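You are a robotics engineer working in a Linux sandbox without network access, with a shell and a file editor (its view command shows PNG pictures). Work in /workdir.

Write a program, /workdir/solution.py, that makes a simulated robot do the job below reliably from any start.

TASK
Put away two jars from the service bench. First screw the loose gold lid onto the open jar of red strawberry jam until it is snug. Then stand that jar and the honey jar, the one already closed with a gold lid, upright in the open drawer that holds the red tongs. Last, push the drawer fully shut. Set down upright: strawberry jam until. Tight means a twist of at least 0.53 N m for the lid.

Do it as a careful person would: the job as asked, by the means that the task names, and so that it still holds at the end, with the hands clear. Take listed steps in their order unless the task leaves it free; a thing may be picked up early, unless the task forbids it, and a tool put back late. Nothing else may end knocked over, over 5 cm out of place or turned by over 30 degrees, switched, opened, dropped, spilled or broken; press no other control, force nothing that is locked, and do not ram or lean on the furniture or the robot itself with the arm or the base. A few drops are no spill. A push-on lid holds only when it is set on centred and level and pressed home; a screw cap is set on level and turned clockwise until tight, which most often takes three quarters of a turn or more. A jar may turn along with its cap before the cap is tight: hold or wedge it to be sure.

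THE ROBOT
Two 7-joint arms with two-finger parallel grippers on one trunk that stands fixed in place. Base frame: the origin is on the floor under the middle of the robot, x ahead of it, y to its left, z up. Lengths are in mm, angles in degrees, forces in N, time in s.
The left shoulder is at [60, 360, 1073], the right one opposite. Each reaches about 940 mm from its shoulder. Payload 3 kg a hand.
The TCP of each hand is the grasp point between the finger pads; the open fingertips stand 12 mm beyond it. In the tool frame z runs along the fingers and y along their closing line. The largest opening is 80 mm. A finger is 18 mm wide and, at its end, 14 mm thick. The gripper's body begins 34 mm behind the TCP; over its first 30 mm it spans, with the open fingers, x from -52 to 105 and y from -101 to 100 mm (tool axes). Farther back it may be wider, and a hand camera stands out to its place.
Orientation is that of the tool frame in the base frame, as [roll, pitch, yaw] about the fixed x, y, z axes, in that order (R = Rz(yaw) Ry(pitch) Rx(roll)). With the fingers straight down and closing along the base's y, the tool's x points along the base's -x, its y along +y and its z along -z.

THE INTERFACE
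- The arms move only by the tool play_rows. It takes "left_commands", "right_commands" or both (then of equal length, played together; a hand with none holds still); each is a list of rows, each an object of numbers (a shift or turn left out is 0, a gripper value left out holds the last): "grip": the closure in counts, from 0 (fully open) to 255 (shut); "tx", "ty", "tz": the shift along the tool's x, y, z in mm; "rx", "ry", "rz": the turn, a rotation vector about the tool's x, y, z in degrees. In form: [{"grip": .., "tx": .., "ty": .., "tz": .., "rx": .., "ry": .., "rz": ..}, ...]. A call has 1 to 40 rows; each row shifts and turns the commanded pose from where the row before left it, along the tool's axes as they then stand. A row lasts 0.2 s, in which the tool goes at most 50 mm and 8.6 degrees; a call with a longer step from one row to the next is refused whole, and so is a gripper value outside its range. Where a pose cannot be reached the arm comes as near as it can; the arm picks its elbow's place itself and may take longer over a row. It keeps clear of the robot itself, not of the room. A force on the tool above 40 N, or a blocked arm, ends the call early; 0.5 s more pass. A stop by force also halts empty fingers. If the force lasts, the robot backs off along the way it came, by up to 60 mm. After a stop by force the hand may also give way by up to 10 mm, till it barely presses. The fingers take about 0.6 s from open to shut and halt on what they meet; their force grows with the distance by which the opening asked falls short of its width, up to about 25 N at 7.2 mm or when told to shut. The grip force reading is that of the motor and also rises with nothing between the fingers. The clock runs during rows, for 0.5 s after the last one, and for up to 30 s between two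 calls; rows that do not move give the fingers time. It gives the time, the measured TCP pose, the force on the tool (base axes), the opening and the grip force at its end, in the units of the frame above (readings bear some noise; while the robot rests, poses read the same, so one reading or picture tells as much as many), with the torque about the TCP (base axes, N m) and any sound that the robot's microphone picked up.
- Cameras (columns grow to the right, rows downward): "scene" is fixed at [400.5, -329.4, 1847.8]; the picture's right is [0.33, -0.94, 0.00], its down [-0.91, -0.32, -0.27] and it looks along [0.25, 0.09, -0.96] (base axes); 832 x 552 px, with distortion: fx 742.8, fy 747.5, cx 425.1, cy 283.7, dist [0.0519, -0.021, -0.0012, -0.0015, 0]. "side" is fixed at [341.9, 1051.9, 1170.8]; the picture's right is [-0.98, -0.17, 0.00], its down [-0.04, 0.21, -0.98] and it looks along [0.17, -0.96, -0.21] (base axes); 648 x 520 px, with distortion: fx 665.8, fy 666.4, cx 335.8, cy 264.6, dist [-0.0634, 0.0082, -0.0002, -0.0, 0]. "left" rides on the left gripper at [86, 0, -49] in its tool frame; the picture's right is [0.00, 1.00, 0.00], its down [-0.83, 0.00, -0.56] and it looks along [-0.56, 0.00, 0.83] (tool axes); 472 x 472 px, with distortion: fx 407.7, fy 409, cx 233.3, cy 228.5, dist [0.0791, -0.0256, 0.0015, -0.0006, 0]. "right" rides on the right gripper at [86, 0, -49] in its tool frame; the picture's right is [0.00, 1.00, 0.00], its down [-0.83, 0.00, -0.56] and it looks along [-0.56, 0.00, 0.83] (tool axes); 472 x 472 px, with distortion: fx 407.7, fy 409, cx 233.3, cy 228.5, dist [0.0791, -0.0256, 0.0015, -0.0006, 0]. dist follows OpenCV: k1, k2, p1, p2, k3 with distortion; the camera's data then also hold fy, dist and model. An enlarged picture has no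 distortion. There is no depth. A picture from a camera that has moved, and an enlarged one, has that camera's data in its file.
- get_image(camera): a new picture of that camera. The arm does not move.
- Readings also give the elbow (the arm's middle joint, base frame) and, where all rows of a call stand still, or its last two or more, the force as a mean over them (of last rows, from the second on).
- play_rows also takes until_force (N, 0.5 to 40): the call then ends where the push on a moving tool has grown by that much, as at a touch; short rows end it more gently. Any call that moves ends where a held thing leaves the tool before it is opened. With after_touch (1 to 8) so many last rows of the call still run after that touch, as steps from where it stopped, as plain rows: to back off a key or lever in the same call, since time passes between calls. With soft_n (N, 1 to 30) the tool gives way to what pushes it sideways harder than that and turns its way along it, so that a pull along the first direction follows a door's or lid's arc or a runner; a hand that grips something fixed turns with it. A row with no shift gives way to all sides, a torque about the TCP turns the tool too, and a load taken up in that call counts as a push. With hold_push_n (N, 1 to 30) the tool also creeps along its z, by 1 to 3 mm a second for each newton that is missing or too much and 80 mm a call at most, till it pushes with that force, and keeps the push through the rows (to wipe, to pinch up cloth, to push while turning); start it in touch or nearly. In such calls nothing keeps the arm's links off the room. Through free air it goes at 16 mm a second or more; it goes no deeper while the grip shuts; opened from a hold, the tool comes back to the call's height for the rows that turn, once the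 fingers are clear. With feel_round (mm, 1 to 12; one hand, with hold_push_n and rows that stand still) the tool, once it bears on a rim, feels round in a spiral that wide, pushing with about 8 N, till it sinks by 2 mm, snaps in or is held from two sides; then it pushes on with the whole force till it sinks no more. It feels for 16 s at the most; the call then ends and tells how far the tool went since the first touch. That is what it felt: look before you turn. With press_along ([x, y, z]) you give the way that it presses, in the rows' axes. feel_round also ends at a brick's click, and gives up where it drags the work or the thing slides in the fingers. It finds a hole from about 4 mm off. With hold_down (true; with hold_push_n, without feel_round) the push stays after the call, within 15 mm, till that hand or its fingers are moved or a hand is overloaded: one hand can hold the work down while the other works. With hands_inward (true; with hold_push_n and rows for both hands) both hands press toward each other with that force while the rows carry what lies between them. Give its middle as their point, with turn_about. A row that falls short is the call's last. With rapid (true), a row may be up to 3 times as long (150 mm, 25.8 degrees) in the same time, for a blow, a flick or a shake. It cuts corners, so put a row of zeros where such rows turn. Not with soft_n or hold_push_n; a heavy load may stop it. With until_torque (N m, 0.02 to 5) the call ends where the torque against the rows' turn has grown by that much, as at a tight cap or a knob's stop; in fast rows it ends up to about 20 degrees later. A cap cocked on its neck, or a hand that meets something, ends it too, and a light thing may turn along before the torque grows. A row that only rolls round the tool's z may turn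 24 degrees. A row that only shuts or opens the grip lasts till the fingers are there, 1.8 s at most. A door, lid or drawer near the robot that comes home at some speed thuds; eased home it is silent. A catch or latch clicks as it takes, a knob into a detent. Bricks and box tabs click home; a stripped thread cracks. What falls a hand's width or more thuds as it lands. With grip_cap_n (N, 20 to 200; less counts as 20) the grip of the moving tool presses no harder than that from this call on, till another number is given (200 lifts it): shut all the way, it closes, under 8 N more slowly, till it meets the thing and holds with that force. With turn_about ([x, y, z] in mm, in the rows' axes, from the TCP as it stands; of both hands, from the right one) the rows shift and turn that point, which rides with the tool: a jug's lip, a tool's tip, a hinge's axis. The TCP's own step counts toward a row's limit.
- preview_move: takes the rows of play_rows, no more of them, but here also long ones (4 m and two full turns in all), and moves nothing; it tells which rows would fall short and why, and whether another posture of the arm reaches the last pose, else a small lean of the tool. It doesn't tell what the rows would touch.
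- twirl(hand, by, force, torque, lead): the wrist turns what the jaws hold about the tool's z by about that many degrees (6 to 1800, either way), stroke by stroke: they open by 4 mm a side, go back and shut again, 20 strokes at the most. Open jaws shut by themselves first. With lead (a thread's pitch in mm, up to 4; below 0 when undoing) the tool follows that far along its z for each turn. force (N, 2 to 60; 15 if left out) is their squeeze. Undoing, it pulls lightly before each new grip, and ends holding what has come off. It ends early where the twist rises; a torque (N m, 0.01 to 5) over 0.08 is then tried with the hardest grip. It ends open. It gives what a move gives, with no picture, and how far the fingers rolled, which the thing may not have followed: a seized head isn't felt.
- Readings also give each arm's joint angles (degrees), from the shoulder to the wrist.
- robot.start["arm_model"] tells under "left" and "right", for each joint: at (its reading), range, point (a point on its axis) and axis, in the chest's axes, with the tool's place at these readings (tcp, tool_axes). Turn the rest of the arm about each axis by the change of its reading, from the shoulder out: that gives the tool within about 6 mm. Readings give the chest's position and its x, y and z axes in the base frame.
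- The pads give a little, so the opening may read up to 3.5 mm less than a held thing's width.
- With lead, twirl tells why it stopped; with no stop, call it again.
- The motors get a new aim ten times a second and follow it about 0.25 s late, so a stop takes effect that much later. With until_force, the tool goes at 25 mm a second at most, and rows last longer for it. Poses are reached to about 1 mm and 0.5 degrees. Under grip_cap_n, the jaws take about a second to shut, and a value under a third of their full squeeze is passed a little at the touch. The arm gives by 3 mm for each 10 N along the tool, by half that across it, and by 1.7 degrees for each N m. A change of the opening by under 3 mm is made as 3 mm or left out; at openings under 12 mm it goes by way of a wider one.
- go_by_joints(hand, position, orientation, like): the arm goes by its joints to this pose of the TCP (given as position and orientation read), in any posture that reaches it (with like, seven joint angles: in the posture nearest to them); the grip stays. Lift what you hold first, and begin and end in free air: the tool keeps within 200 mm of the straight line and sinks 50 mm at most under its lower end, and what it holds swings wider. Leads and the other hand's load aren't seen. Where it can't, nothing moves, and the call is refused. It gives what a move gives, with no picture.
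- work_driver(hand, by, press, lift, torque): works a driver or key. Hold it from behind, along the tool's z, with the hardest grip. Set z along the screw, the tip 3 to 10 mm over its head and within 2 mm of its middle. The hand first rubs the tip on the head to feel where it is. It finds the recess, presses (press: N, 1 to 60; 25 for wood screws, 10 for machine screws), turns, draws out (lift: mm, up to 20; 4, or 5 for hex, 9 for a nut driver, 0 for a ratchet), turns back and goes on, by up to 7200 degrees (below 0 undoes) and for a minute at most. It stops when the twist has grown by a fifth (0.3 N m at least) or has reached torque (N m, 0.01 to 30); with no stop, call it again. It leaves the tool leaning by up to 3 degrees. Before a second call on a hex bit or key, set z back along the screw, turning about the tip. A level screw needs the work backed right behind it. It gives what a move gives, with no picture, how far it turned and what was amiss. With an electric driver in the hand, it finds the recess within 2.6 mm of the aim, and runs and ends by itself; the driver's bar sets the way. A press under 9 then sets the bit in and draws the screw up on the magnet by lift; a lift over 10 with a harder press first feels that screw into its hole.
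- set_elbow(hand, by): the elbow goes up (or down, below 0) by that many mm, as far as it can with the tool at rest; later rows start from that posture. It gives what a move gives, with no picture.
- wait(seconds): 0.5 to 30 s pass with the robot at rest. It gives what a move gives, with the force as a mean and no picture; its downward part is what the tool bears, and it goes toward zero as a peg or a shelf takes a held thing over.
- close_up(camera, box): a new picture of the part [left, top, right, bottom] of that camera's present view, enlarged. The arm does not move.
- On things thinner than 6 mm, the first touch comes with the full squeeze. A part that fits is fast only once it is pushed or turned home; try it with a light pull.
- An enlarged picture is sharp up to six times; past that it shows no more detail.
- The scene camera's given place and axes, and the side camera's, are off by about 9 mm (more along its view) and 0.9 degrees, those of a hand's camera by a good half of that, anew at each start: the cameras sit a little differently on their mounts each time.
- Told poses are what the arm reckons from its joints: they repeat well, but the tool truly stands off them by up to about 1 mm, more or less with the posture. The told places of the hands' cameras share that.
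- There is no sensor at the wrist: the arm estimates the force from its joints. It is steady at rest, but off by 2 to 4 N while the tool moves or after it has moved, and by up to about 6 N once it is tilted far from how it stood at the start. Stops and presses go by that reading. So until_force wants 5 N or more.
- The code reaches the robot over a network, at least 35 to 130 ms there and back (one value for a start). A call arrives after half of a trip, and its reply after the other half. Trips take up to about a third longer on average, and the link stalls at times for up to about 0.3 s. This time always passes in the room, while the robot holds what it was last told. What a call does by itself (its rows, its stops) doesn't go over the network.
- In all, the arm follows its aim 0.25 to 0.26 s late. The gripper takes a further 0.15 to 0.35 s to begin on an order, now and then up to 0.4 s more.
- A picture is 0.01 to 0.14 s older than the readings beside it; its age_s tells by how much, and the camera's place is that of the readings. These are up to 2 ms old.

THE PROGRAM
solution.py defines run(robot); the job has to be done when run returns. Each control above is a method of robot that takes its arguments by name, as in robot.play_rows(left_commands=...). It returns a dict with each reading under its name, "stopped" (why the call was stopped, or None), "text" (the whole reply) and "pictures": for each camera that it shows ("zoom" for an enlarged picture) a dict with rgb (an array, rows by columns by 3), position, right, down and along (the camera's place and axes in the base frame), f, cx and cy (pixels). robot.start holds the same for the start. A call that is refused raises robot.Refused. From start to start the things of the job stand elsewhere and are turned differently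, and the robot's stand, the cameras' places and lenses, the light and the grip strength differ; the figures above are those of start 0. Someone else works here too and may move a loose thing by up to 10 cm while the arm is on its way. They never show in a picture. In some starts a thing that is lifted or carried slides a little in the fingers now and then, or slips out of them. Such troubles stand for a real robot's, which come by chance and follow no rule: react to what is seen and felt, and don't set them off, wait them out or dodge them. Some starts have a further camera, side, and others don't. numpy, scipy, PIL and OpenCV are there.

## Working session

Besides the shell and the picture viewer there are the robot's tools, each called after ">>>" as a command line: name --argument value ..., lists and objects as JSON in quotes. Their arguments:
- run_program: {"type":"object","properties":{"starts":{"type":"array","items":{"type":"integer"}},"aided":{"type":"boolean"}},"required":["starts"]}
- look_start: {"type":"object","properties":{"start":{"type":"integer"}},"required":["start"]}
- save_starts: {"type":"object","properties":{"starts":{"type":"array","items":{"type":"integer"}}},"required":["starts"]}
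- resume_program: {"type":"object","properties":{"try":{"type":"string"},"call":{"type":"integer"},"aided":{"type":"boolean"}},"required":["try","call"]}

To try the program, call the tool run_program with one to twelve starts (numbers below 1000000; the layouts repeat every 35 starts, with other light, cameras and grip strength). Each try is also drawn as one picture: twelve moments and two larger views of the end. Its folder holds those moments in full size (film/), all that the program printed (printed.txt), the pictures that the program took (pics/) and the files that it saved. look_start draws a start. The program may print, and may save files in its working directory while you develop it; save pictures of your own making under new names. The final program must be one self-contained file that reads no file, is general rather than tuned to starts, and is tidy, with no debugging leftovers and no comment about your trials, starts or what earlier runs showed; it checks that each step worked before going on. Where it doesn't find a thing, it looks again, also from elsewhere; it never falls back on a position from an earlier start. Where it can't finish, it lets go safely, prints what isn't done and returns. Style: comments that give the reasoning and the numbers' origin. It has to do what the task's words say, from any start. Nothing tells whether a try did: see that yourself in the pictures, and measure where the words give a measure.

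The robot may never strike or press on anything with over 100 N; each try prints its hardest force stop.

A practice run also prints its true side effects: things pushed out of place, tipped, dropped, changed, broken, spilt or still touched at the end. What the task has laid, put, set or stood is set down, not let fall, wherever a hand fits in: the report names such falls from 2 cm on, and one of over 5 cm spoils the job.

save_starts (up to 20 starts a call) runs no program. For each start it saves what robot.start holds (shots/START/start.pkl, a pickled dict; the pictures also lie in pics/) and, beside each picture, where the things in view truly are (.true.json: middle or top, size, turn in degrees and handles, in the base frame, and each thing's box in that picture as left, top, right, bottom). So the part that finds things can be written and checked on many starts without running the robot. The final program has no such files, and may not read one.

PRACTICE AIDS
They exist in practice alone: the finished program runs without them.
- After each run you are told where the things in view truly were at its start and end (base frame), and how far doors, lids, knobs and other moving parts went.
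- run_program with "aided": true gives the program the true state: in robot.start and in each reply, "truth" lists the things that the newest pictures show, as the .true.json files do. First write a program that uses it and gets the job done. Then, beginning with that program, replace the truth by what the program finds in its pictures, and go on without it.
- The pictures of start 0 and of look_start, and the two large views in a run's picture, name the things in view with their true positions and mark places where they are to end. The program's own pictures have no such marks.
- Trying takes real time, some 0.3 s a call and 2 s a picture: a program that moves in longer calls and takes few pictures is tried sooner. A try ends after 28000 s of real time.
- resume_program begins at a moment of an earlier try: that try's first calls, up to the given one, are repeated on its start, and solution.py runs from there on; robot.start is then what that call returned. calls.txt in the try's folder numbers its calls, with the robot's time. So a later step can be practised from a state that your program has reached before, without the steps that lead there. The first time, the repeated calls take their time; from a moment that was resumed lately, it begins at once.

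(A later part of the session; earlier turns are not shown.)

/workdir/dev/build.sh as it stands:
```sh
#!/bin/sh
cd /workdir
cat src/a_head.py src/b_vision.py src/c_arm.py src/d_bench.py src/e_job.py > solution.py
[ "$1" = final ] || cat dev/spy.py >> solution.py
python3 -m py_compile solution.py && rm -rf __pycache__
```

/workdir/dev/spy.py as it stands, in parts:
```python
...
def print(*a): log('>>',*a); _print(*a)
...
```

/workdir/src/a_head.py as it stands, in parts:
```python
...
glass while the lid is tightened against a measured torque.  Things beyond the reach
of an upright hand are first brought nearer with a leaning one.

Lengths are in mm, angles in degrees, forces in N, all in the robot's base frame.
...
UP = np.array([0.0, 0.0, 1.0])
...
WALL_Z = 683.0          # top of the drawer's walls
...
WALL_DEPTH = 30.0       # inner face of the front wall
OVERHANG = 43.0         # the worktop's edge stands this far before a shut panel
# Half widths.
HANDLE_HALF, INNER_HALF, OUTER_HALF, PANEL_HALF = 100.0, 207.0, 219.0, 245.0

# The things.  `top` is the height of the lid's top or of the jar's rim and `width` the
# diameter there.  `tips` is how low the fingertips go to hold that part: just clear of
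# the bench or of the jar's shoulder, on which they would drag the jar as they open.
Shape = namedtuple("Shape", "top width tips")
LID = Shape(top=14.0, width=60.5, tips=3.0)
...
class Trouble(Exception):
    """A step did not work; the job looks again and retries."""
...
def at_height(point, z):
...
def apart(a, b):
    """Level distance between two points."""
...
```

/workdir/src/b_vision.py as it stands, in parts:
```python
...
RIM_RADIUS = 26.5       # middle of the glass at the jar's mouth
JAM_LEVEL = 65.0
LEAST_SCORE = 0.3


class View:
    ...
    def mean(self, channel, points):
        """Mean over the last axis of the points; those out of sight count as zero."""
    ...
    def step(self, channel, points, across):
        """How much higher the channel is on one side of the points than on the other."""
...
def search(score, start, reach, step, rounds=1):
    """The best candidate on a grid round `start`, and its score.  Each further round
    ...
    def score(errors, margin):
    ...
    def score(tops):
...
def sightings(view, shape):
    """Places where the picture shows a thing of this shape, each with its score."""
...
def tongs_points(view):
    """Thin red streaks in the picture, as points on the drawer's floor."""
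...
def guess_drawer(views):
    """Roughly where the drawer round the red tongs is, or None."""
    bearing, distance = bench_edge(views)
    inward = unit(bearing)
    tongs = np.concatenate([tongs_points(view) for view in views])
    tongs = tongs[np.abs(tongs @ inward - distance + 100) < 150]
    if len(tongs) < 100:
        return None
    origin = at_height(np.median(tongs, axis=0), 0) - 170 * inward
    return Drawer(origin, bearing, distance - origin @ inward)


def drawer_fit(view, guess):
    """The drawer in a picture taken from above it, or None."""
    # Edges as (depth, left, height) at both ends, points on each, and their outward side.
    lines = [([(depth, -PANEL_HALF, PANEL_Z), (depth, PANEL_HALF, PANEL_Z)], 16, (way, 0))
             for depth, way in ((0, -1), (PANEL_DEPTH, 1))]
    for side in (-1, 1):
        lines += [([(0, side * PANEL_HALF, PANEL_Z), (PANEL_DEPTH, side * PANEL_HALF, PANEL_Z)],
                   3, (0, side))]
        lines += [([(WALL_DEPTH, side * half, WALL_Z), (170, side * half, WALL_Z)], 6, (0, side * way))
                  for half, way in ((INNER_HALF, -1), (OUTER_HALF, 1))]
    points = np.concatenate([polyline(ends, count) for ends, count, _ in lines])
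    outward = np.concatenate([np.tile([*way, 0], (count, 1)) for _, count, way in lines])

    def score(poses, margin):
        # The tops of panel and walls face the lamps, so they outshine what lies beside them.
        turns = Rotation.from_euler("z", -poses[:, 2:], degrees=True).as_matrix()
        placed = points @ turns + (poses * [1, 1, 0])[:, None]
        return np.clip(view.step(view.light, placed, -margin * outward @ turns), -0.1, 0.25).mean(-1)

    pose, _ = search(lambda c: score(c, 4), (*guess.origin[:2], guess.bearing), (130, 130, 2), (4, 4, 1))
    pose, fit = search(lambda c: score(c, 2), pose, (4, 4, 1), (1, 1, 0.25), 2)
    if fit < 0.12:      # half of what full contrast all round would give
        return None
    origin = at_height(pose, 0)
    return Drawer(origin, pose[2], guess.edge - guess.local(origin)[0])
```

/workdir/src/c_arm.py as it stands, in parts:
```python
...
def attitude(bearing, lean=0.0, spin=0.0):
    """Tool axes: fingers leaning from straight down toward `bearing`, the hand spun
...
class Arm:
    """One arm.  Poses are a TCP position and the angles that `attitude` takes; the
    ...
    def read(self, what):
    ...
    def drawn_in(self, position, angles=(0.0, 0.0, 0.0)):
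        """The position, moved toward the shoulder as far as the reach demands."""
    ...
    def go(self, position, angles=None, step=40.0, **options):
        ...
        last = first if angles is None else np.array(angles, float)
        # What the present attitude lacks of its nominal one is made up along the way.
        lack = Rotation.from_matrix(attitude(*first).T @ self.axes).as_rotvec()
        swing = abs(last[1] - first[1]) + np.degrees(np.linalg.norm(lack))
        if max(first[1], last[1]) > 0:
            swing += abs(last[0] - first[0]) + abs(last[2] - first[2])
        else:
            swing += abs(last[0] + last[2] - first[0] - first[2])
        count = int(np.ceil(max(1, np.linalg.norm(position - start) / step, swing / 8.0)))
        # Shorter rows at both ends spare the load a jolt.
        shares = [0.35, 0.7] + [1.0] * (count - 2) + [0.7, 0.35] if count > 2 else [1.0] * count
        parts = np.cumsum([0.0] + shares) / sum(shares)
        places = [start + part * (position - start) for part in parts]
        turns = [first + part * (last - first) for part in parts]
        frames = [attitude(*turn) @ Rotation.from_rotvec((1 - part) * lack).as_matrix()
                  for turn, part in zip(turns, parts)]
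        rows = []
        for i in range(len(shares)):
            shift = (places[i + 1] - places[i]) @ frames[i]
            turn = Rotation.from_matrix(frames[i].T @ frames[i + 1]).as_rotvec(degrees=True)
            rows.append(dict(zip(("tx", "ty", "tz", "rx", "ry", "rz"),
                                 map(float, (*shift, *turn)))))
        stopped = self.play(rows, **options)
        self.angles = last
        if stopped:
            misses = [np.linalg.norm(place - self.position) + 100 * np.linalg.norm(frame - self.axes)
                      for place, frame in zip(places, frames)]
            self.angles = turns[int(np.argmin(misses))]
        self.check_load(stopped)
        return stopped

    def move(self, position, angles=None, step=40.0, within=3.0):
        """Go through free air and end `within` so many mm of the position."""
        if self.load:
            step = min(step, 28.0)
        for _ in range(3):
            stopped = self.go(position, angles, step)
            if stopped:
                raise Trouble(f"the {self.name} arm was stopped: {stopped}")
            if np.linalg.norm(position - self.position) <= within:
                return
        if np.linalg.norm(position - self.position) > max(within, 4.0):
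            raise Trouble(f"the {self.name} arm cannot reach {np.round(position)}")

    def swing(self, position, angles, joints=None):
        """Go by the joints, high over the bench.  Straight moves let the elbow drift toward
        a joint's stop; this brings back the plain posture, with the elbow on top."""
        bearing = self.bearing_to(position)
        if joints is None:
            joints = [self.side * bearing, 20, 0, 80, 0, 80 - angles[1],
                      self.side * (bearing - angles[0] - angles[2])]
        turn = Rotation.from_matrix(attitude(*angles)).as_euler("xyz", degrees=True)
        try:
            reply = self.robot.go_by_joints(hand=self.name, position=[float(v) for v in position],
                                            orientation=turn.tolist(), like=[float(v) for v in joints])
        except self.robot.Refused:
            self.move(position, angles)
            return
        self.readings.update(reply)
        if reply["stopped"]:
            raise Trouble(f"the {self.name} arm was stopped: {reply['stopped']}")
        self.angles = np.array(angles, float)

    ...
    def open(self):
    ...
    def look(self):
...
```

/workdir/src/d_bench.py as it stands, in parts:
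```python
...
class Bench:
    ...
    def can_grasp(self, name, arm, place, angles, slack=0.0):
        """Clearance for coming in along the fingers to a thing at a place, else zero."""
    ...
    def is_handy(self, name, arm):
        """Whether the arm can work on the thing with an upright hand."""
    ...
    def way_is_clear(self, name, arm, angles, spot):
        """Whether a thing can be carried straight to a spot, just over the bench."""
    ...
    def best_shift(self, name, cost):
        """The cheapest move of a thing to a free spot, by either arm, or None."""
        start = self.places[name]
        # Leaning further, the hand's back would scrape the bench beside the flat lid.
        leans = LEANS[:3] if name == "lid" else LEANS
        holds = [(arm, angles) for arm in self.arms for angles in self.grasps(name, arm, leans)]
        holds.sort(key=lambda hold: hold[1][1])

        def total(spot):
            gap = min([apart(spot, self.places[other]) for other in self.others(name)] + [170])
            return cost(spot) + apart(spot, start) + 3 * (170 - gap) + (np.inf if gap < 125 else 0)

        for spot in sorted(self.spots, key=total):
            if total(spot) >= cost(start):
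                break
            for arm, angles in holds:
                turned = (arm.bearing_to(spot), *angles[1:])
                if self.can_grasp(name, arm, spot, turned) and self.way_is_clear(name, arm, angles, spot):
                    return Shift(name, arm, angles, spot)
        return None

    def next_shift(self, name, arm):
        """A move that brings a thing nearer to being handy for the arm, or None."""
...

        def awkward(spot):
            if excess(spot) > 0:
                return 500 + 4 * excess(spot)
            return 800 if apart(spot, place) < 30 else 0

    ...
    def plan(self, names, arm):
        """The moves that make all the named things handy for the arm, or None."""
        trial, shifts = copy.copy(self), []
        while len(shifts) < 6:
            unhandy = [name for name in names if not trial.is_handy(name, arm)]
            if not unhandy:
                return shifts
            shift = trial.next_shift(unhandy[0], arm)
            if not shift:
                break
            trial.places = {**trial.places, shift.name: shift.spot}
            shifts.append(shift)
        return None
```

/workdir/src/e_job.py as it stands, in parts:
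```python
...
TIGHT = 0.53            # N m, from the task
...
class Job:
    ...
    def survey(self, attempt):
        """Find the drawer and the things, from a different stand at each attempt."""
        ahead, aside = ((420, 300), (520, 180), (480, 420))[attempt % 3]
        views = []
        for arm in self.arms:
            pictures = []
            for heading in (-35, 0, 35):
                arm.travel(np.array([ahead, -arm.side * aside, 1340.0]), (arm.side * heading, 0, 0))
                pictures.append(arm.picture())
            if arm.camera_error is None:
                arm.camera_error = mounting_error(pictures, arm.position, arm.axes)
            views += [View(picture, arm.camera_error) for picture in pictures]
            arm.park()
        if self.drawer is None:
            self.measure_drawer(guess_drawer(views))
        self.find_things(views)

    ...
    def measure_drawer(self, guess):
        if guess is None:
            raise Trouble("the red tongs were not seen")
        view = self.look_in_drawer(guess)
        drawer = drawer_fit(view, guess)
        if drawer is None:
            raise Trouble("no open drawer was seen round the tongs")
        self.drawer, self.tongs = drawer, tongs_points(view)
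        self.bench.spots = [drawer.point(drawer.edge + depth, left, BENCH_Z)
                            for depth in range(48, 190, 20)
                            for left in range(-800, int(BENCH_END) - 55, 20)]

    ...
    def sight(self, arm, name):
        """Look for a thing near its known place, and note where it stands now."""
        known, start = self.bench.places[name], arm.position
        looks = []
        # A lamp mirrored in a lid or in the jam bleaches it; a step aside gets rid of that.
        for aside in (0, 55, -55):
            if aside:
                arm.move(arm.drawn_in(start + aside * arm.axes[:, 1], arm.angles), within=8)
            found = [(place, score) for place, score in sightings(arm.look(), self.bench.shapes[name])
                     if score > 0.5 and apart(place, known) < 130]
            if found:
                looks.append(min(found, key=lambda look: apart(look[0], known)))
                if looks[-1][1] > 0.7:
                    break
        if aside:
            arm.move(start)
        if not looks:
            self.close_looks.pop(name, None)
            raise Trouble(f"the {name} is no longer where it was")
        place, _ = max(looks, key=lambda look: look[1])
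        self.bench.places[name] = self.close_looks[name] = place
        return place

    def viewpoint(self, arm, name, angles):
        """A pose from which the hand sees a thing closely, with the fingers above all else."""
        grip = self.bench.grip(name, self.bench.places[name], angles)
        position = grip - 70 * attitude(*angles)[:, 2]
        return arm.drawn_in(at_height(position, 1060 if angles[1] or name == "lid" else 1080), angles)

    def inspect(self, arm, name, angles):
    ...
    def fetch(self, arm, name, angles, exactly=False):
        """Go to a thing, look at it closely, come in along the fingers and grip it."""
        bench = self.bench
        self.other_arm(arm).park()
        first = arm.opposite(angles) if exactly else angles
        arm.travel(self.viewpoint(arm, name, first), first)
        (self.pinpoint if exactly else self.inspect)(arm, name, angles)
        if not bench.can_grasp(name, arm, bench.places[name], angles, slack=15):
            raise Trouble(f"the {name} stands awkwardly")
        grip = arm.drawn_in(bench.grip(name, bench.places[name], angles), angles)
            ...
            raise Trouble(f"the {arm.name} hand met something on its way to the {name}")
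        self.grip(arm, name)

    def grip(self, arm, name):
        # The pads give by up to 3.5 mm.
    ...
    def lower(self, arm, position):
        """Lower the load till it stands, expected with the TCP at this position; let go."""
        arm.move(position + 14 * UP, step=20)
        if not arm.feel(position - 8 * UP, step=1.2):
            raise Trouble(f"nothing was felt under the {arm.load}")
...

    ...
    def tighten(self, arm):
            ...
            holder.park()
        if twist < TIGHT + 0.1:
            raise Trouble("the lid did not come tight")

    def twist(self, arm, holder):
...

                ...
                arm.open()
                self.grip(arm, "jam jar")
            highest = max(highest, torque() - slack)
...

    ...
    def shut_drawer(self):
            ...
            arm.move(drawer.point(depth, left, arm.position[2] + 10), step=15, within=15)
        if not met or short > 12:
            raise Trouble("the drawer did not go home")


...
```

```bash
cd /workdir; python3 - <<'E'
def edit(path,pairs):
    s=open(path).read()
    for a,b in pairs:
        assert s.count(a)==1,(path,s.count(a),a)
        s=s.replace(a,b)
    open(path,'w').write(s)

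edit('src/a_head.py',[
('HANDLE_HALF, INNER_HALF, OUTER_HALF, PANEL_HALF = 100.0, 207.0, 219.0, 245.0','INNER_HALF, OUTER_HALF, PANEL_HALF = 207.0, 219.0, 245.0'),
('# Half widths.','# Half widths: between the side walls, over them, and of the panel.'),
('''# The things.  `top` is the height of the lid's top or of the jar's rim and `width` the
# diameter there.  `tips` is how low the fingertips go to hold that part: just clear of
# the bench or of the jar's shoulder, on which they would drag the jar as they open.
''','''# The things, as measured.  `top` is the height of the lid's top or of the jar's rim and
# `width` the diameter there.  `tips` is how low the fingertips go to hold that part: just
# clear of the bench or of the jar's shoulder, on which they would drag the jar as they open.
'''),
('''of an upright hand are first brought nearer with a leaning one.
''','''of an upright hand are first brought nearer with a leaning one.  All things are found
with the hand cameras, by fitting their known shapes to the pictures.
'''),
])
edit('src/b_vision.py',[
('''JAM_LEVEL = 65.0
LEAST_SCORE = 0.3
''','''JAM_LEVEL = 65.0        # height of the jam's surface
LEAST_SCORE = 0.3       # blur takes a distant outline's score down to about this
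'''),
('''        lines += [([(WALL_DEPTH, side * half, WALL_Z), (170, side * half, WALL_Z)], 6, (0, side * way))
                  for half, way in ((INNER_HALF, -1), (OUTER_HALF, 1))]
''','''        lines += [([(WALL_DEPTH, side * half, WALL_Z), (170, side * half, WALL_Z)],
                   6, (0, side * way)) for half, way in ((INNER_HALF, -1), (OUTER_HALF, 1))]
'''),
('''        return np.clip(view.step(view.light, placed, -margin * outward @ turns), -0.1, 0.25).mean(-1)

    pose, _ = search(lambda c: score(c, 4), (*guess.origin[:2], guess.bearing), (130, 130, 2), (4, 4, 1))
''','''        brighter = view.step(view.light, placed, -margin * outward @ turns)
        return np.clip(brighter, -0.1, 0.25).mean(-1)

    pose = (*guess.origin[:2], guess.bearing)
    pose, _ = search(lambda c: score(c, 4), pose, (130, 130, 2), (4, 4, 1))
'''),
('''    tongs = np.concatenate([tongs_points(view) for view in views])
''','''    tongs = np.concatenate([tongs_points(view) for view in views])
    # The drawer stands out some 200 mm from the worktop, and the tongs lie near that edge.
'''),
])
edit('src/c_arm.py',[
('''            misses = [np.linalg.norm(place - self.position) + 100 * np.linalg.norm(frame - self.axes)
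                      for place, frame in zip(places, frames)]
''','''            misses = [np.linalg.norm(place - self.position)
                      + 100 * np.linalg.norm(frame - self.axes)
                      for place, frame in zip(places, frames)]
'''),
('''            reply = self.robot.go_by_joints(hand=self.name, position=[float(v) for v in position],
                                            orientation=turn.tolist(), like=[float(v) for v in joints])
''','''            reply = self.robot.go_by_joints(
                hand=self.name, position=[float(v) for v in position],
                orientation=turn.tolist(), like=[float(v) for v in joints])
'''),
('''        count = int(np.ceil(max(1, np.linalg.norm(position - start) / step, swing / 8.0)))
''','''        # A row may turn 8.6 degrees at most.
        count = int(np.ceil(max(1, np.linalg.norm(position - start) / step, swing / 8.0)))
'''),
('''            step = min(step, 28.0)
''','''            step = min(step, 28.0)      # an easy 140 mm a second
'''),
])
edit('src/d_bench.py',[
('''                if self.can_grasp(name, arm, spot, turned) and self.way_is_clear(name, arm, angles, spot):
''','''                if (self.can_grasp(name, arm, spot, turned)
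                        and self.way_is_clear(name, arm, angles, spot)):
'''),
('''        trial, shifts = copy.copy(self), []''','''        future, shifts = copy.copy(self), []'''),
('if not trial.is_handy(name, arm)]','if not future.is_handy(name, arm)]'),
('shift = trial.next_shift(','shift = future.next_shift('),
('trial.places = {**trial.places,','future.places = {**future.places,'),
('''        def total(spot):
''','''        def total(spot):
            # Things 125 mm apart leave room for the open fingers, 170 mm for the hand's body.
'''),
('''        def awkward(spot):
''','''        def awkward(spot):
            # Costs count as mm of carrying, and outweigh any carry across the bench.
'''),
])
edit('src/e_job.py',[
('''        self.grip(arm, name)

    def grip(self, arm, name):''','''        self.take_hold(arm, name)

    def take_hold(self, arm, name):'''),
('self.grip(arm, "jam jar")','self.take_hold(arm, "jam jar")'),
('''            found = [(place, score) for place, score in sightings(arm.look(), self.bench.shapes[name])
                     if score > 0.5 and apart(place, known) < 130]
''','''            # Someone may have moved it by 100 mm.  From near by, a clean outline scores over 0.7.
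            found = [(place, score) for place, score in sightings(arm.look(), shape)
                     if score > 0.5 and apart(place, known) < 130]
'''),
('''        known, start = self.bench.places[name], arm.position
''','''        shape, known, start = self.bench.shapes[name], self.bench.places[name], arm.position
'''),
('''        position = grip - 70 * attitude(*angles)[:, 2]
        return arm.drawn_in(at_height(position, 1060 if angles[1] or name == "lid" else 1080), angles)
''','''        # The jars' tops are at 1007 mm at most; a hand that holds the lid needs 20 mm more.
        height = 1060 if angles[1] or name == "lid" else 1080
        return arm.drawn_in(at_height(grip - 70 * attitude(*angles)[:, 2], height), angles)
'''),
('''        ahead, aside = ((420''','''        # With headings 35 degrees apart, the 60 degree pictures overlap and span the bench.
        ahead, aside = ((420'''),
('''        self.bench.spots = [''','''        # From a jar's radius behind the worktop's edge to short of the appliances.
        self.bench.spots = ['''),
('''        arm.move(position + 14 * UP, step=20)
''','''        # It touches early if it has slid down in the fingers.
        arm.move(position + 14 * UP, step=20)
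'''),
('''        if twist < TIGHT + 0.1:
''','''        if twist < TIGHT + 0.1:     # the least that the estimate's error allows
'''),
('''        if not met or short > 12:
''','''        if not met or short > 12:       # the error of the worktop's edge as seen
'''),
])
E
cat > dev/t7.py <<'E'
_spin=Arm.spin; CNT=dict(s=0,a=0)
def spin(self,c,r,**o):
    t=_spin(self,c,r,**o)
    if c==3:
        CNT['s']+=1
        if CNT['s']==3: self.load=None; raise Trouble('injected')
    return t
Arm.spin=spin
_arr=Job.has_arrived
def arr(self,v):
    CNT['a']+=1
    r=CNT['a'] not in(1,3) and _arr(self,v); print('arrived',r); return r
Job.has_arrived=arr
E
cat src/a_head.py src/b_vision.py src/c_arm.py src/d_bench.py src/e_job.py dev/t7.py dev/spy.py > solution.py; python3 -m py_compile solution.py; rm -rf __pycache__; awk 'length>100{print FILENAME": "FNR}' src/*.py
```

```text
(no output)
```

>>> run_program --starts '[102,109,118]' --aided true

```text
start 102: the program ran to its end; ended at 277 s after 132 calls; force stops 0; side effects: none; picture: runs/023_start102/film.png
truly, at the start (base frame, mm): strawberry jam jar middle [711.0, -241.0, 951.0], turned 45.0 degrees; honey jar middle [700.0, 65.0, 948.0], turned 109.0 degrees; second left service bench drawer middle [729.0, 27.0, 626.0], slid to 240.0 (shut 0.0, open 655.0); lid middle [700.0, 65.0, 992.0], turned 109.0 degrees; lid middle [730.0, -66.0, 907.0], turned -90.0 degrees; toast rack middle [965.0, 164.0, 960.0], turned -90.0 degrees
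truly, at the end (base frame, mm): strawberry jam jar middle [766.0, -33.0, 661.0], turned 107.0 degrees; honey jar middle [765.0, 163.0, 658.0], turned 132.0 degrees; second left service bench drawer middle [969.0, 27.0, 626.0], slid to -0.0 (shut 0.0, open 655.0)
truly, parts that move: second left service bench drawer slides from 0 (shut) to 655 (open) mm: 240 at the start, -0 to 240 on the way, -0 at the end; top left service bench drawer slides from 0 (shut) to 655 (open) mm: 0 at the start, 0 to 0 on the way, 0 at the end; toaster browning dial turns from 0 (shut) to 250 (open) degrees: 100 at the start, 100 to 100 on the way, 100 at the end; toaster cancel button slides from 0 (shut) to 2 (open) mm: -0 at the start, -0 to -0 on the way, -0 at the end; sandwich press switch turns from -7 (shut) to 7 (open) degrees: -7 at the start, -7 to -7 on the way, -7 at the end; sandwich press lid turns from 0 (shut) to 100 (open) degrees: -0 at the start, -0 to -0 on the way, -0 at the end; toaster lever slides from 0 (shut) to 76 (open) mm: -0 at the start, -0 to -0 on the way, -0 at the end; third left service bench drawer slides from 0 (shut) to 655 (open) mm: 0 at the start, 0 to 0 on the way, 0 at the end
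arrived False
Trying again: the jam jar is not seen standing in the drawer.
arrived True
arrived False
Trying again: the honey jar is not seen standing in the drawer.
arrived True

start 109: the program ran to its end; ended at 365 s after 182 calls; force stops 0; side effects: none; picture: runs/023_start109/film.png
truly, at the start (base frame, mm): strawberry jam jar middle [755.0, -687.0, 951.0], turned -149.0 degrees; honey jar middle [977.0, -492.0, 948.0], turned -81.0 degrees; second left service bench drawer middle [747.0, -567.0, 626.0], slid to 240.0 (shut 0.0, open 655.0)
truly, at the end (base frame, mm): strawberry jam jar middle [730.0, -638.0, 661.0], turned -107.0 degrees; honey jar middle [817.0, -552.0, 658.0], turned -120.0 degrees; second left service bench drawer middle [916.0, -737.0, 626.0], slid to -0.0 (shut 0.0, open 655.0)
truly, parts that move: second left service bench drawer slides from 0 (shut) to 655 (open) mm: 240 at the start, -0 to 240 on the way, -0 at the end; toaster browning dial turns from 0 (shut) to 250 (open) degrees: 100 at the start, 100 to 100 on the way, 100 at the end; top left service bench drawer slides from 0 (shut) to 655 (open) mm: 0 at the start, 0 to 0 on the way, 0 at the end; toaster cancel button slides from 0 (shut) to 2 (open) mm: -0 at the start, -0 to -0 on the way, -0 at the end; sandwich press switch turns from -7 (shut) to 7 (open) degrees: -7 at the start, -7 to -7 on the way, -7 at the end; sandwich press lid turns from 0 (shut) to 100 (open) degrees: -0 at the start, -0 to -0 on the way, -0 at the end; toaster lever slides from 0 (shut) to 76 (open) mm: -0 at the start, -0 to -0 on the way, -0 at the end; third left service bench drawer slides from 0 (shut) to 655 (open) mm: 0 at the start, 0 to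 0 on the way, 0 at the end
arrived False
Trying again: the jam jar is not seen standing in the drawer.
arrived True
Trying again: the honey jar slipped out of the right hand.
arrived False
Trying again: the honey jar is not seen standing in the drawer.
arrived True

start 118: the program ran to its end; ended at 336 s after 172 calls; force stops 0; side effects: none; picture: runs/023_start118/film.png
truly, at the start (base frame, mm): strawberry jam jar middle [818.0, 102.0, 951.0], turned 40.0 degrees; second left service bench drawer inside top [701.0, 127.0, 610.0], turned -90.0 degrees; honey jar middle [746.0, 285.0, 948.0], turned 21.0 degrees; second left service bench drawer middle [629.0, 127.0, 626.0], slid to 240.0 (shut 0.0, open 655.0); lid middle [746.0, 285.0, 992.0], turned 21.0 degrees; toast rack middle [865.0, 324.0, 960.0], turned -90.0 degrees; lid middle [630.0, 94.0, 907.0], turned -90.0 degrees
truly, at the end (base frame, mm): strawberry jam jar middle [666.0, 255.0, 661.0], turned -144.0 degrees; honey jar middle [669.0, 139.0, 658.0], turned 26.0 degrees; second left service bench drawer middle [869.0, 127.0, 626.0], slid to -0.0 (shut 0.0, open 655.0)
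truly, parts that move: second left service bench drawer slides from 0 (shut) to 655 (open) mm: 240 at the start, 0 to 240 on the way, -0 at the end; toaster browning dial turns from 0 (shut) to 250 (open) degrees: 100 at the start, 100 to 100 on the way, 100 at the end; toaster cancel button slides from 0 (shut) to 2 (open) mm: -0 at the start, -0 to -0 on the way, -0 at the end; toaster lever slides from 0 (shut) to 76 (open) mm: -0 at the start, -0 to -0 on the way, -0 at the end; sandwich press lid turns from 0 (shut) to 100 (open) degrees: -0 at the start, -0 to -0 on the way, -0 at the end; top left service bench drawer slides from 0 (shut) to 655 (open) mm: 0 at the start, 0 to 0 on the way, 0 at the end; sandwich press switch turns from -7 (shut) to 7 (open) degrees: -7 at the start, -7 to -7 on the way, -7 at the end; left service bench cupboard door turns from 0 (shut) to 94 (open) degrees: 0 at the start, 0 to 0 on the way, 0 at the end
arrived False
Trying again: the jam jar is not seen standing in the drawer.
arrived True
Trying again: the honey jar slipped out of the left hand.
arrived False
Trying again: the honey jar is not seen standing in the drawer.
arrived True
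```

```bash
cd /workdir; grep "twist" runs/023_start102/log.txt | cut -c1-190; for r in 023_start109 023_start118; do grep -B3 -A1 "slipped" runs/$r/log.txt | cut -c1-130,200-330; done; python3 dev/rel.py 023; grep -h "open<lower<stow" runs/023_*/log.txt | grep -o "str\[.*" 
```

```text
   114.6 r spin<spin<twist<tighten<close_jam [539.9, 0.4, 1199.7] [-179.8, 0.1, -10.7] F [0.6, -0.3, -4.1] Tz 0.14 op 60.1 23.9 q [38, 6, -1, 90, 0, 82, -132]  str[541, 1, 1145]y-103t1 lid[5
   115.6 r spin<spin<twist<tighten<close_jam [539.7, 0.4, 1199.5] [-179.9, 0.0, -13.5] F [-0.6, -1.3, -2.6] Tz 0.39 op 60.1 23.6 q [38, 6, -1, 90, 0, 82, -129]  str[541, 1, 1144]y-104t1 lid[
   116.6 r spin<spin<twist<tighten<close_jam [539.8, 0.6, 1199.9] [-179.8, 0.1, -16.3] F [-1.1, -0.4, -3.5] Tz 0.44 op 60.1 22.8 q [38, 6, -1, 90, 0, 82, -127]  str[540, 1, 1145]y-105t1 lid[
   117.8 r open<twist<tighten<close_jam [540.4, 0.8, 1200.1] [-179.6, -0.1, -17.1] F [0.8, 1.0, 0.8] Tz -0.06 op 79.9 0.0 q [38, 6, -1, 91, 0, 81, -126]  str[540, 1, 1144]y-104t1 lid[540, 0,
   119.6 r close<take_hold<twist<tighten<close_jam [540.5, 0.7, 1200.1] [-179.7, -0.1, -17.1] F [0.6, 0.2, 0.7] Tz -0.08 op 59.8 24.0 q [38, 6, -1, 90, 0, 81, -126]  str[540, 1, 1144]y-104t0
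   120.6 r spin<spin<twist<tighten<close_jam [540.4, 0.8, 1200.1] [-179.8, -0.1, -19.5] F [0.7, 1.3, 1.2] Tz 0.4 op 59.8 23.7 q [38, 6, -1, 90, 0, 82, -123]  str[540, 1, 1144]y-105t0 lid[540
   121.6 r spin<spin<twist<tighten<close_jam [540.2, 0.8, 1200.1] [-179.8, -0.1, -22.0] F [1.0, -0.2, 1.3] Tz 0.61 op 59.8 24.1 q [38, 6, -1, 90, 0, 82, -121]  lid[540, 1, 1193]y-26t0
   122.6 r spin<spin<twist<tighten<close_jam [540.3, 0.7, 1200.0] [-179.7, -0.1, -24.9] F [1.1, 0.5, 1.5] Tz 0.65 op 59.8 23.6 q [38, 6, -1, 90, 0, 81, -118]  lid[540, 1, 1193]y-28t0
   123.9 r spin<spin<twist<tighten<close_jam [540.4, 0.7, 1199.9] [-179.7, -0.1, -28.0] F [0.5, -0.4, 1.6] Tz 0.71 op 59.8 23.5 q [38, 6, -2, 90, 0, 81, -115]  lid[540, 1, 1192]y-29t0
   124.9 r spin<spin<twist<tighten<close_jam [540.4, 0.7, 1200.0] [-179.6, 0.0, -31.0] F [0.7, -0.2, 1.0] Tz 0.52 op 59.8 23.3 q [38, 6, -2, 90, 0, 81, -112]  str[540, 2, 1144]y-106t1 lid[54
   125.9 r spin<spin<twist<tighten<close_jam [540.3, 0.9, 1199.9] [-179.6, 0.0, -33.8] F [1.0, 1.9, 0.6] Tz 0.79 op 59.8 22.6 q [38, 6, -2, 91, 0, 81, -109]  lid[540, 1, 1192]y-34t1
   217.4 r feel<fetch<make_handy<stow<<lambda> [976.6, -490.4, 998.3] [-179.8, -62.1, -8.6] F [-1.0, -4.0, -2.6] Tz 0.46 op 80.1 0
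   219.4 r close<take_hold<fetch<make_handy<stow<<lambda> [976.7, -490.3, 998.6] [-179.1, -62.2, -9.2] F [-0.7, -3.9, -2.0] Tz 0.5
   221.7 r move<put_down<make_handy<stow<<lambda> [976.5, -490.4, 1022.6] [178.8, -62.0, -7.0] F [-0.3, -1.9, -2.0] Tz 0.28 op 0.0tool; the commanded pose is now the measured one hon[975, -495, 948]y-82t0
>> Trying again: the honey jar slipped out of the right hand.
   223.3 r open<clear_hands [976.6, -490.2, 1022.5] [178.8, -61.9, -7.0] F [-0.2, -1.9, -2.0] Tz 0.28 op 79.6 0.0 q [-11, 64, 4, 5
   218.0 l feel<fetch<stow<<lambda> [745.2, 284.7, 995.0] [-180.0, 0.0, 173.8] F [2.3, -0.4, 1.6] Tz 0.0 op 79.9 0.2 q [6, 28, 0, 
   220.5 l close<take_hold<fetch<stow<<lambda> [745.5, 284.6, 995.4] [179.9, -0.2, 173.9] F [0.4, 0.8, 2.7] Tz -0.03 op 57.9 25.3 
   222.1 l move<stow<<lambda> [745.9, 284.3, 1019.4] [179.9, 0.0, 173.8] F [0.5, -0.1, 0.1] Tz -0.14 op 42.7 0.0 q [7, 27, 0, 87, ow the measured one hon[746, 284, 948]y20t0
>> Trying again: the honey jar slipped out of the left hand.
   223.7 l open<clear_hands [745.9, 284.4, 1019.2] [179.9, 0.0, 173.8] F [1.9, 0.0, 0.1] Tz -0.07 op 80.1 0.0 q [7, 27, 0, 87, 0, 
023_start102 271(23.3N) 273 275 277 278 281 283 284 285 288 
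023_start109 28(27.9N) 30 33 34 35 38 40 
023_start118 271(22.9N) 273 275 279 280 283 285 287 288 
str[523, -33, 661]y107t0 lid[523, -33, 710]y-180t0
str[559, -467, 661]y-107t0 lid[559, -467, 710]y-148t0
str[424, 256, 662]y-145t1 lid[425, 257, 710]y-73t1
```

```bash
cd /workdir; dev/build.sh final; wc -l solution.py; sed -n '/^# -* the job/,/def shut_drawer/p' solution.py
```

```text
1174 solution.py
# -------------------------------------------------------------------------- the job

SEATED = 109.0          # height of the lid's top when it rests on the start of the thread
MEETING = np.array([540.0, 0.0, 1200.0])    # midway between the arms, clear of the bench
OVER_JARS = 1130.0      # a jar that hangs from the TCP at this height clears a standing one
TIGHT = 0.53            # N m, from the task
TWIST_AIM = 0.8         # TIGHT plus twice the error of the wrists' torque estimates
ATTEMPTS = 12


class Job:
    def __init__(self, robot):
        self.robot = robot
        readings = dict(robot.start)
        self.arms = [Arm(robot, readings, name) for name in ("right", "left")]
        self.bench = Bench(self.arms)
        self.close_looks = {}   # thing -> its place as last seen from near by
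        self.drawer = None
        self.tongs = None       # points that the tongs cover on the drawer's floor
        self.stowed = {}        # jar -> its place on the drawer's floor
        self.under_way = None   # the jar that has left for the drawer but is not yet seen in it
        self.pushes = 0
        self.steps = [("screw the lid tight", self.close_jam),
                      ("stand the jam jar in the drawer", lambda: self.stow("jam jar")),
                      ("stand the honey jar in the drawer", lambda: self.stow("honey jar")),
                      ("push the drawer shut", self.shut_drawer)]

    def run(self):
        """Work through the steps.  After any trouble, start from a fresh look at the bench."""
        for attempt in range(ATTEMPTS):
            try:
                self.clear_hands()
                if self.under_way:
                    self.has_arrived(self.look_in_drawer(self.drawer))
                if len(self.stowed) < 2:
                    self.survey(attempt)
                while self.steps:
                    self.steps[0][1]()
                    self.steps.pop(0)
                break
            except (Trouble, self.robot.Refused) as trouble:
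                print(f"Trying again: {trouble}.")
        try:
            self.clear_hands()
        except (Trouble, self.robot.Refused) as trouble:
            print(f"Could not draw back: {trouble}.")
        if self.steps:
            print("Not done: " + "; ".join(words for words, _ in self.steps) + ".")

    def clear_hands(self):
        """Put down whatever is held and stand both arms aside."""
        for arm in self.arms:
            if arm.load:
                self.put_down(arm, self.bench.places[arm.load])
            elif arm.read("opening") < 75:
                arm.open()
        # The arm that reaches furthest across leaves first.
        for arm in sorted(self.arms, key=lambda arm: arm.side * arm.position[1], reverse=True):
            arm.park()

    def other_arm(self, arm):
        return next(other for other in self.arms if other is not arm)

    # ---- looking

    def survey(self, attempt):
        """Find the drawer and the things, from a different stand at each attempt."""
        # With headings 35 degrees apart, the 60 degree pictures overlap and span the bench.
        ahead, aside = ((420, 300), (520, 180), (480, 420))[attempt % 3]
        views = []
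        for arm in self.arms:
            pictures = []
            for heading in (-35, 0, 35):
                arm.travel(np.array([ahead, -arm.side * aside, 1340.0]), (arm.side * heading, 0, 0))
                pictures.append(arm.picture())
            if arm.camera_error is None:
                arm.camera_error = mounting_error(pictures, arm.position, arm.axes)
            views += [View(picture, arm.camera_error) for picture in pictures]
            arm.park()
        if self.drawer is None:
            self.measure_drawer(guess_drawer(views))
        self.find_things(views)

    def look_in_drawer(self, drawer):
        arm = min(self.arms, key=lambda arm: apart(arm.shoulder, drawer.origin))
        # Leaning back by 22 degrees turns the camera's slanted view almost straight down.
        arm.travel(drawer.point(90, 0, 1130), (drawer.bearing, -22, 0))
        view = arm.look()
        arm.park()
        return view

    def measure_drawer(self, guess):
        if guess is None:
            raise Trouble("the red tongs were not seen")
        view = self.look_in_drawer(guess)
        drawer = drawer_fit(view, guess)
        if drawer is None:
            raise Trouble("no open drawer was seen round the tongs")
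        self.drawer, self.tongs = drawer, tongs_points(view)
        # From a jar's radius behind the worktop's edge to short of the appliances.
        self.bench.spots = [drawer.point(drawer.edge + depth, left, BENCH_Z)
                            for depth in range(48, 190, 20)
                            for left in range(-800, int(BENCH_END) - 55, 20)]

    def find_things(self, views):
        bench = self.bench
        lids, mouths, capped = (agreed_places(views, shape, self.drawer)
                                for shape in (LID, OPEN_JAM, HONEY))
        # After a mishap the lid may be on or off its jar, whatever was meant.
        if bench.places and not self.stowed:
            if lids and mouths and len(capped) < 2:
                bench.note_lid_off()
            elif len(capped) >= 2 and not lids:
                bench.note_lid_on()
        if self.stowed:
            seen = {"honey jar": capped}
        elif "lid" in bench.shapes:
            seen = {"lid": lids, "jam jar": mouths, "honey jar": capped}
        else:
            # Shut, the jars look alike from above; each is the one nearer its last place.
            capped = sorted(capped[:2], key=lambda place: apart(place, bench.places["jam jar"])
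                            - apart(place, bench.places["honey jar"]))
            seen = {"jam jar": capped[:1], "honey jar": capped[1:]}
        for name, places in seen.items():
            if not places:
                raise Trouble(f"the {name} was not seen")
        for name, places in seen.items():
            # A close look is worth more than a distant one that may only be a little off.
            close = self.close_looks.get(name, places[0])
            bench.places[name] = close if apart(close, places[0]) < 40 else places[0]

    def sight(self, arm, name):
        """Look for a thing near its known place, and note where it stands now."""
        shape, known, start = self.bench.shapes[name], self.bench.places[name], arm.position
        looks = []
        # A lamp mirrored in a lid or in the jam bleaches it; a step aside gets rid of that.
        for aside in (0, 55, -55):
            if aside:
                arm.move(arm.drawn_in(start + aside * arm.axes[:, 1], arm.angles), within=8)
            # Someone may have moved it by 100 mm.  From near by, a clean outline scores over 0.7.
            found = [(place, score) for place, score in sightings(arm.look(), shape)
                     if score > 0.5 and apart(place, known) < 130]
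            if found:
                looks.append(min(found, key=lambda look: apart(look[0], known)))
                if looks[-1][1] > 0.7:
                    break
        if aside:
            arm.move(start)
        if not looks:
            self.close_looks.pop(name, None)
            raise Trouble(f"the {name} is no longer where it was")
        place, _ = max(looks, key=lambda look: look[1])
        self.bench.places[name] = self.close_looks[name] = place
        return place

    def viewpoint(self, arm, name, angles):
        """A pose from which the hand sees a thing closely, with the fingers above all else."""
        grip = self.bench.grip(name, self.bench.places[name], angles)
        # The jars' tops are at 1007 mm at most; a hand that holds the lid needs 20 mm more.
        height = 1060 if angles[1] or name == "lid" else 1080
        return arm.drawn_in(at_height(grip - 70 * attitude(*angles)[:, 2], height), angles)

    def inspect(self, arm, name, angles):
        """Sight a thing from its viewpoint, following it if it stands off its known place."""
        for _ in range(3):
            known = self.bench.places[name]
            arm.move(self.viewpoint(arm, name, angles), angles)
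            if apart(self.sight(arm, name), known) < 20:
                return self.bench.places[name]
        raise Trouble(f"the {name} does not stay in its place")

    def pinpoint(self, arm, name, angles):
        """Sight a thing from opposite sides, so that the camera's errors cancel."""
        first = self.inspect(arm, name, arm.opposite(angles))
        second = self.inspect(arm, name, angles)
        if apart(first, second) > 8:
            raise Trouble(f"the {name} has been moved")
        self.bench.places[name] = (first + second) / 2

    # ---- handling

    def fetch(self, arm, name, angles, exactly=False):
        """Go to a thing, look at it closely, come in along the fingers and grip it."""
        bench = self.bench
        self.other_arm(arm).park()
        first = arm.opposite(angles) if exactly else angles
        arm.travel(self.viewpoint(arm, name, first), first)
        (self.pinpoint if exactly else self.inspect)(arm, name, angles)
        if not bench.can_grasp(name, arm, bench.places[name], angles, slack=15):
            raise Trouble(f"the {name} stands awkwardly")
        grip = arm.drawn_in(bench.grip(name, bench.places[name], angles), angles)
        if angles[1]:
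            arm.move(grip - 60 * attitude(*angles)[:, 2], step=15)
        if arm.feel(grip):
            raise Trouble(f"the {arm.name} hand met something on its way to the {name}")
        self.take_hold(arm, name)

    def take_hold(self, arm, name):
        # The pads give by up to 3.5 mm.
        if abs(arm.close() - self.bench.shapes[name].width) > 5:
            raise Trouble(f"the {name} was missed")
        arm.load = name

    def lower(self, arm, position):
        """Lower the load till it stands, expected with the TCP at this position; let go."""
        # It touches early if it has slid down in the fingers.
        arm.move(position + 14 * UP, step=20)
        if not arm.feel(position - 8 * UP, step=1.2):
            raise Trouble(f"nothing was felt under the {arm.load}")
        arm.open()
        arm.move(arm.position - 60 * arm.axes[:, 2], step=15, within=8)

    def put_down(self, arm, spot):
        """Set the load down on the bench."""
        name, angles = arm.load, (arm.bearing_to(spot), *arm.angles[1:])
        grip = self.bench.grip(name, spot, angles)
        height = max(arm.position[2], grip[2] + CARRY)
        arm.move(arm.drawn_in(at_height(arm.position, height), arm.angles), step=10)
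        arm.move(arm.drawn_in(at_height(grip, height), angles), angles)
        self.lower(arm, grip)
        self.bench.places[name] = self.close_looks[name] = spot

    def make_handy(self, names):
        """Rearrange the bench till an arm that reaches the drawer can work on these things;
        give that arm."""
        arms = [arm for arm in self.arms if self.berth(arm) is not None]
        for _ in range(6):
            plans = [(shifts, arm) for arm in arms
                     if (shifts := self.bench.plan(names, arm)) is not None]
            if not plans:
                break
            shifts, arm = min(plans, key=lambda plan: (len(plan[0]), sum(
                apart(plan[1].shoulder, self.bench.places[name]) for name in names)))
            if not shifts:
                return arm
            name, mover, angles, spot = shifts[0]
            self.fetch(mover, name, angles)
            self.put_down(mover, spot)
        raise Trouble(f"there is no way to get at the {' and '.join(names)}")

    # ---- the lid

    def close_jam(self):
        bench = self.bench
        arm = self.make_handy([name for name in ("jam jar", "lid") if name in bench.shapes])
        wound_up = arm.wound_up(bench.places["jam jar"])
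        if "lid" in bench.shapes:
            self.set_lid_on(arm, wound_up)
        else:
            self.fetch(arm, "jam jar", wound_up, exactly=True)
        # Pressed onto the bench, the jar stays behind till the lid has run down the thread.
        if arm.spin(STROKE, 10, hold_push_n=12) < STROKE - 60:
            raise Trouble("the lid could not be run down")
        self.tighten(arm)

    def set_lid_on(self, arm, angles):
        bench = self.bench
        self.fetch(arm, "lid", bench.grasps("lid", arm)[0], exactly=True)
        arm.move(arm.drawn_in(at_height(arm.position, 1060)), step=15)
        self.pinpoint(arm, "jam jar", angles)
        if not bench.can_grasp("jam jar", arm, bench.places["jam jar"], angles, slack=15):
            raise Trouble("the jam jar stands awkwardly")
        seat = bench.places["jam jar"] + SEATED * UP
        arm.move(seat + 28 * UP, step=12)
        seat += arm.position - held_lid_fit(arm.look(), arm.position)
        arm.move(seat + 14 * UP, step=6, within=0.7)
        if not arm.feel(seat - 8 * UP, step=1.0):
            raise Trouble("the lid did not meet the jar")
        # A lid that is off centre by more than its play lands on the rim, 7 mm too high.
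        if arm.position[2] > seat[2] + 3.5:
            arm.check_load(arm.play([{}] * 4, hold_push_n=8, feel_round=5))
        if arm.position[2] > seat[2] + 3.5:
            raise Trouble("the lid did not go onto the neck")
        bench.note_lid_on()
        arm.load = "jam jar"

    def tighten(self, arm):
        """Lift the jar by its lid into the other hand, and twist."""
        holder = self.other_arm(arm)
        arm.move(arm.position + 20 * UP, step=5)
        # The holder comes in level from its own side, its camera underneath, and takes
        # the glass near its foot with the middle of the pads.
        inward = np.array([0.0, holder.side, 0.0])
        hold = MEETING - 70 * UP - 6 * inward
        beside = hold - 140 * inward
        aside = beside - 100 * inward + 70 * UP
        holder.swing(aside, (holder.side * 90, 89.9, 0), LEVEL_POSTURE)
        try:
            arm.move(arm.drawn_in(at_height(arm.position, MEETING[2])))
            arm.move(MEETING, (arm.bearing_to(MEETING), 0, arm.side * 45 + 90))
            holder.move(beside)
            holder.move(hold, step=12)
            if holder.close() < JAR_RADIUS:
                self.bench.note_lid_off()
                self.bench.places["lid"], arm.load = self.close_looks["lid"], "lid"
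                raise Trouble("the jar did not come along with its lid")
            twist = self.twist(arm, holder)
        finally:
            holder.open()
            if apart(holder.position, aside) > 50:
                holder.move(beside, step=20)
                holder.move(aside)
            holder.park()
        if twist < TIGHT + 0.1:     # the least that the estimate's error allows
            raise Trouble("the lid did not come tight")

    def twist(self, arm, holder):
        """Turn the lid in small steps till it is tight; give the highest torque reached."""
        def torque():
            # Both wrists bear the same twist, and their errors are independent.
            return (arm.read("wrist_torque")[2] - holder.read("wrist_torque")[2]) / 2

        # The glass may turn in the holder till it wedges, so a pause in the rise is no end.
        slack, highest = torque(), 0.0
        for _ in range(70):     # 210 degrees, which joint 7 has left
            try:
                arm.spin(3, 1.5)
            except Trouble:
                # The holder may not let go before the lid has been gripped again.
                arm.open()
                self.take_hold(arm, "jam jar")
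            highest = max(highest, torque() - slack)
            if highest > TWIST_AIM:
                break
        return highest

    # ---- the drawer

    def berth(self, arm):
        """The roomiest place on the drawer's floor that the arm reaches, or None."""
        drawer, rated = self.drawer, []
        # The wrist passes the worktop's edge at 100 mm, and the open hand the side walls.
        for depth in range(70, int(drawer.edge) - 100, 4):
            for left in range(-140, 141, 10):
                place = drawer.point(depth, left, FLOOR_Z)
                to_tongs = np.linalg.norm(self.tongs[:, :2] - place[:2], axis=1).min(initial=np.inf)
                room = min(depth - WALL_DEPTH, to_tongs) - JAR_RADIUS
                # The open fingers need 62 mm beside the jar, and the other jar's lid 31.
                if (room > 8 and arm.stretch(place + 100 * UP) < EASY_STRETCH
                        and all(apart(place, other) > 115 for other in self.stowed.values())):
                    rated.append((min(room, 18) - apart(place, arm.shoulder) / 100, tuple(place)))
        return np.array(max(rated)[1]) if rated else None

    def stow(self, name):
        if name in self.stowed:
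            return
        bench = self.bench
        arm = next((arm for arm in self.arms if arm.load == name), None)
        if arm is None:
            arm = self.make_handy([name])
            self.fetch(arm, name, bench.grasps(name, arm)[0])
            arm.move(arm.position + CARRY * UP, step=8)
        place = self.berth(arm)
        # The camera faces the robot: on the other side it would hit the worktop.
        bearing = arm.bearing_to(place)
        angles = (bearing, 0, self.drawer.bearing - bearing)
        if arm.position[2] < OVER_JARS and bench.others(name):
            arm.move(arm.drawn_in(at_height(arm.position, OVER_JARS)))
        self.under_way = name
        arm.move(at_height(place, arm.position[2]), angles)
        self.lower(arm, bench.grip(name, place))
        arm.move(arm.position + 30 * UP)
        if not self.has_arrived(arm.look()):
            raise Trouble(f"the {name} is not seen standing in the drawer")

    def has_arrived(self, view):
        """Whether the jar under way shows its lid level and at its full height over the
        drawer's floor; if so, it is noted as stowed."""
        name = self.under_way
        shape = self.bench.shapes[name]
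        for place, _ in sightings(view, shape._replace(top=shape.top + FLOOR_Z - BENCH_Z)):
            depth, left = self.drawer.local(place)
            if (0 < depth < self.drawer.edge + OVERHANG and abs(left) < INNER_HALF
                    and all(apart(place, other) > 50 for other in self.stowed.values())):
                self.stowed[name], self.under_way = at_height(place, FLOOR_Z), None
                del self.bench.places[name]
                return True
        return False

    def shut_drawer(self):
```

```bash
cd /workdir; python3 - <<'E'
s=open('src/e_job.py').read()
a='''            raise Trouble("the lid did not come tight")
'''
assert s.count(a)==1
s=s.replace(a,a+'''        print(f"The lid is tight: it took a twist of {twist:.2f} N m.")
''')
open('src/e_job.py','w').write(s)
E
dev/build.sh final; md5sum solution.py; grep -c "" solution.py; grep -n "pickle\|truth\|Spy" solution.py
```

```text
402739b3d53742a20caf0b7aff5d62d0  solution.py
1175
```

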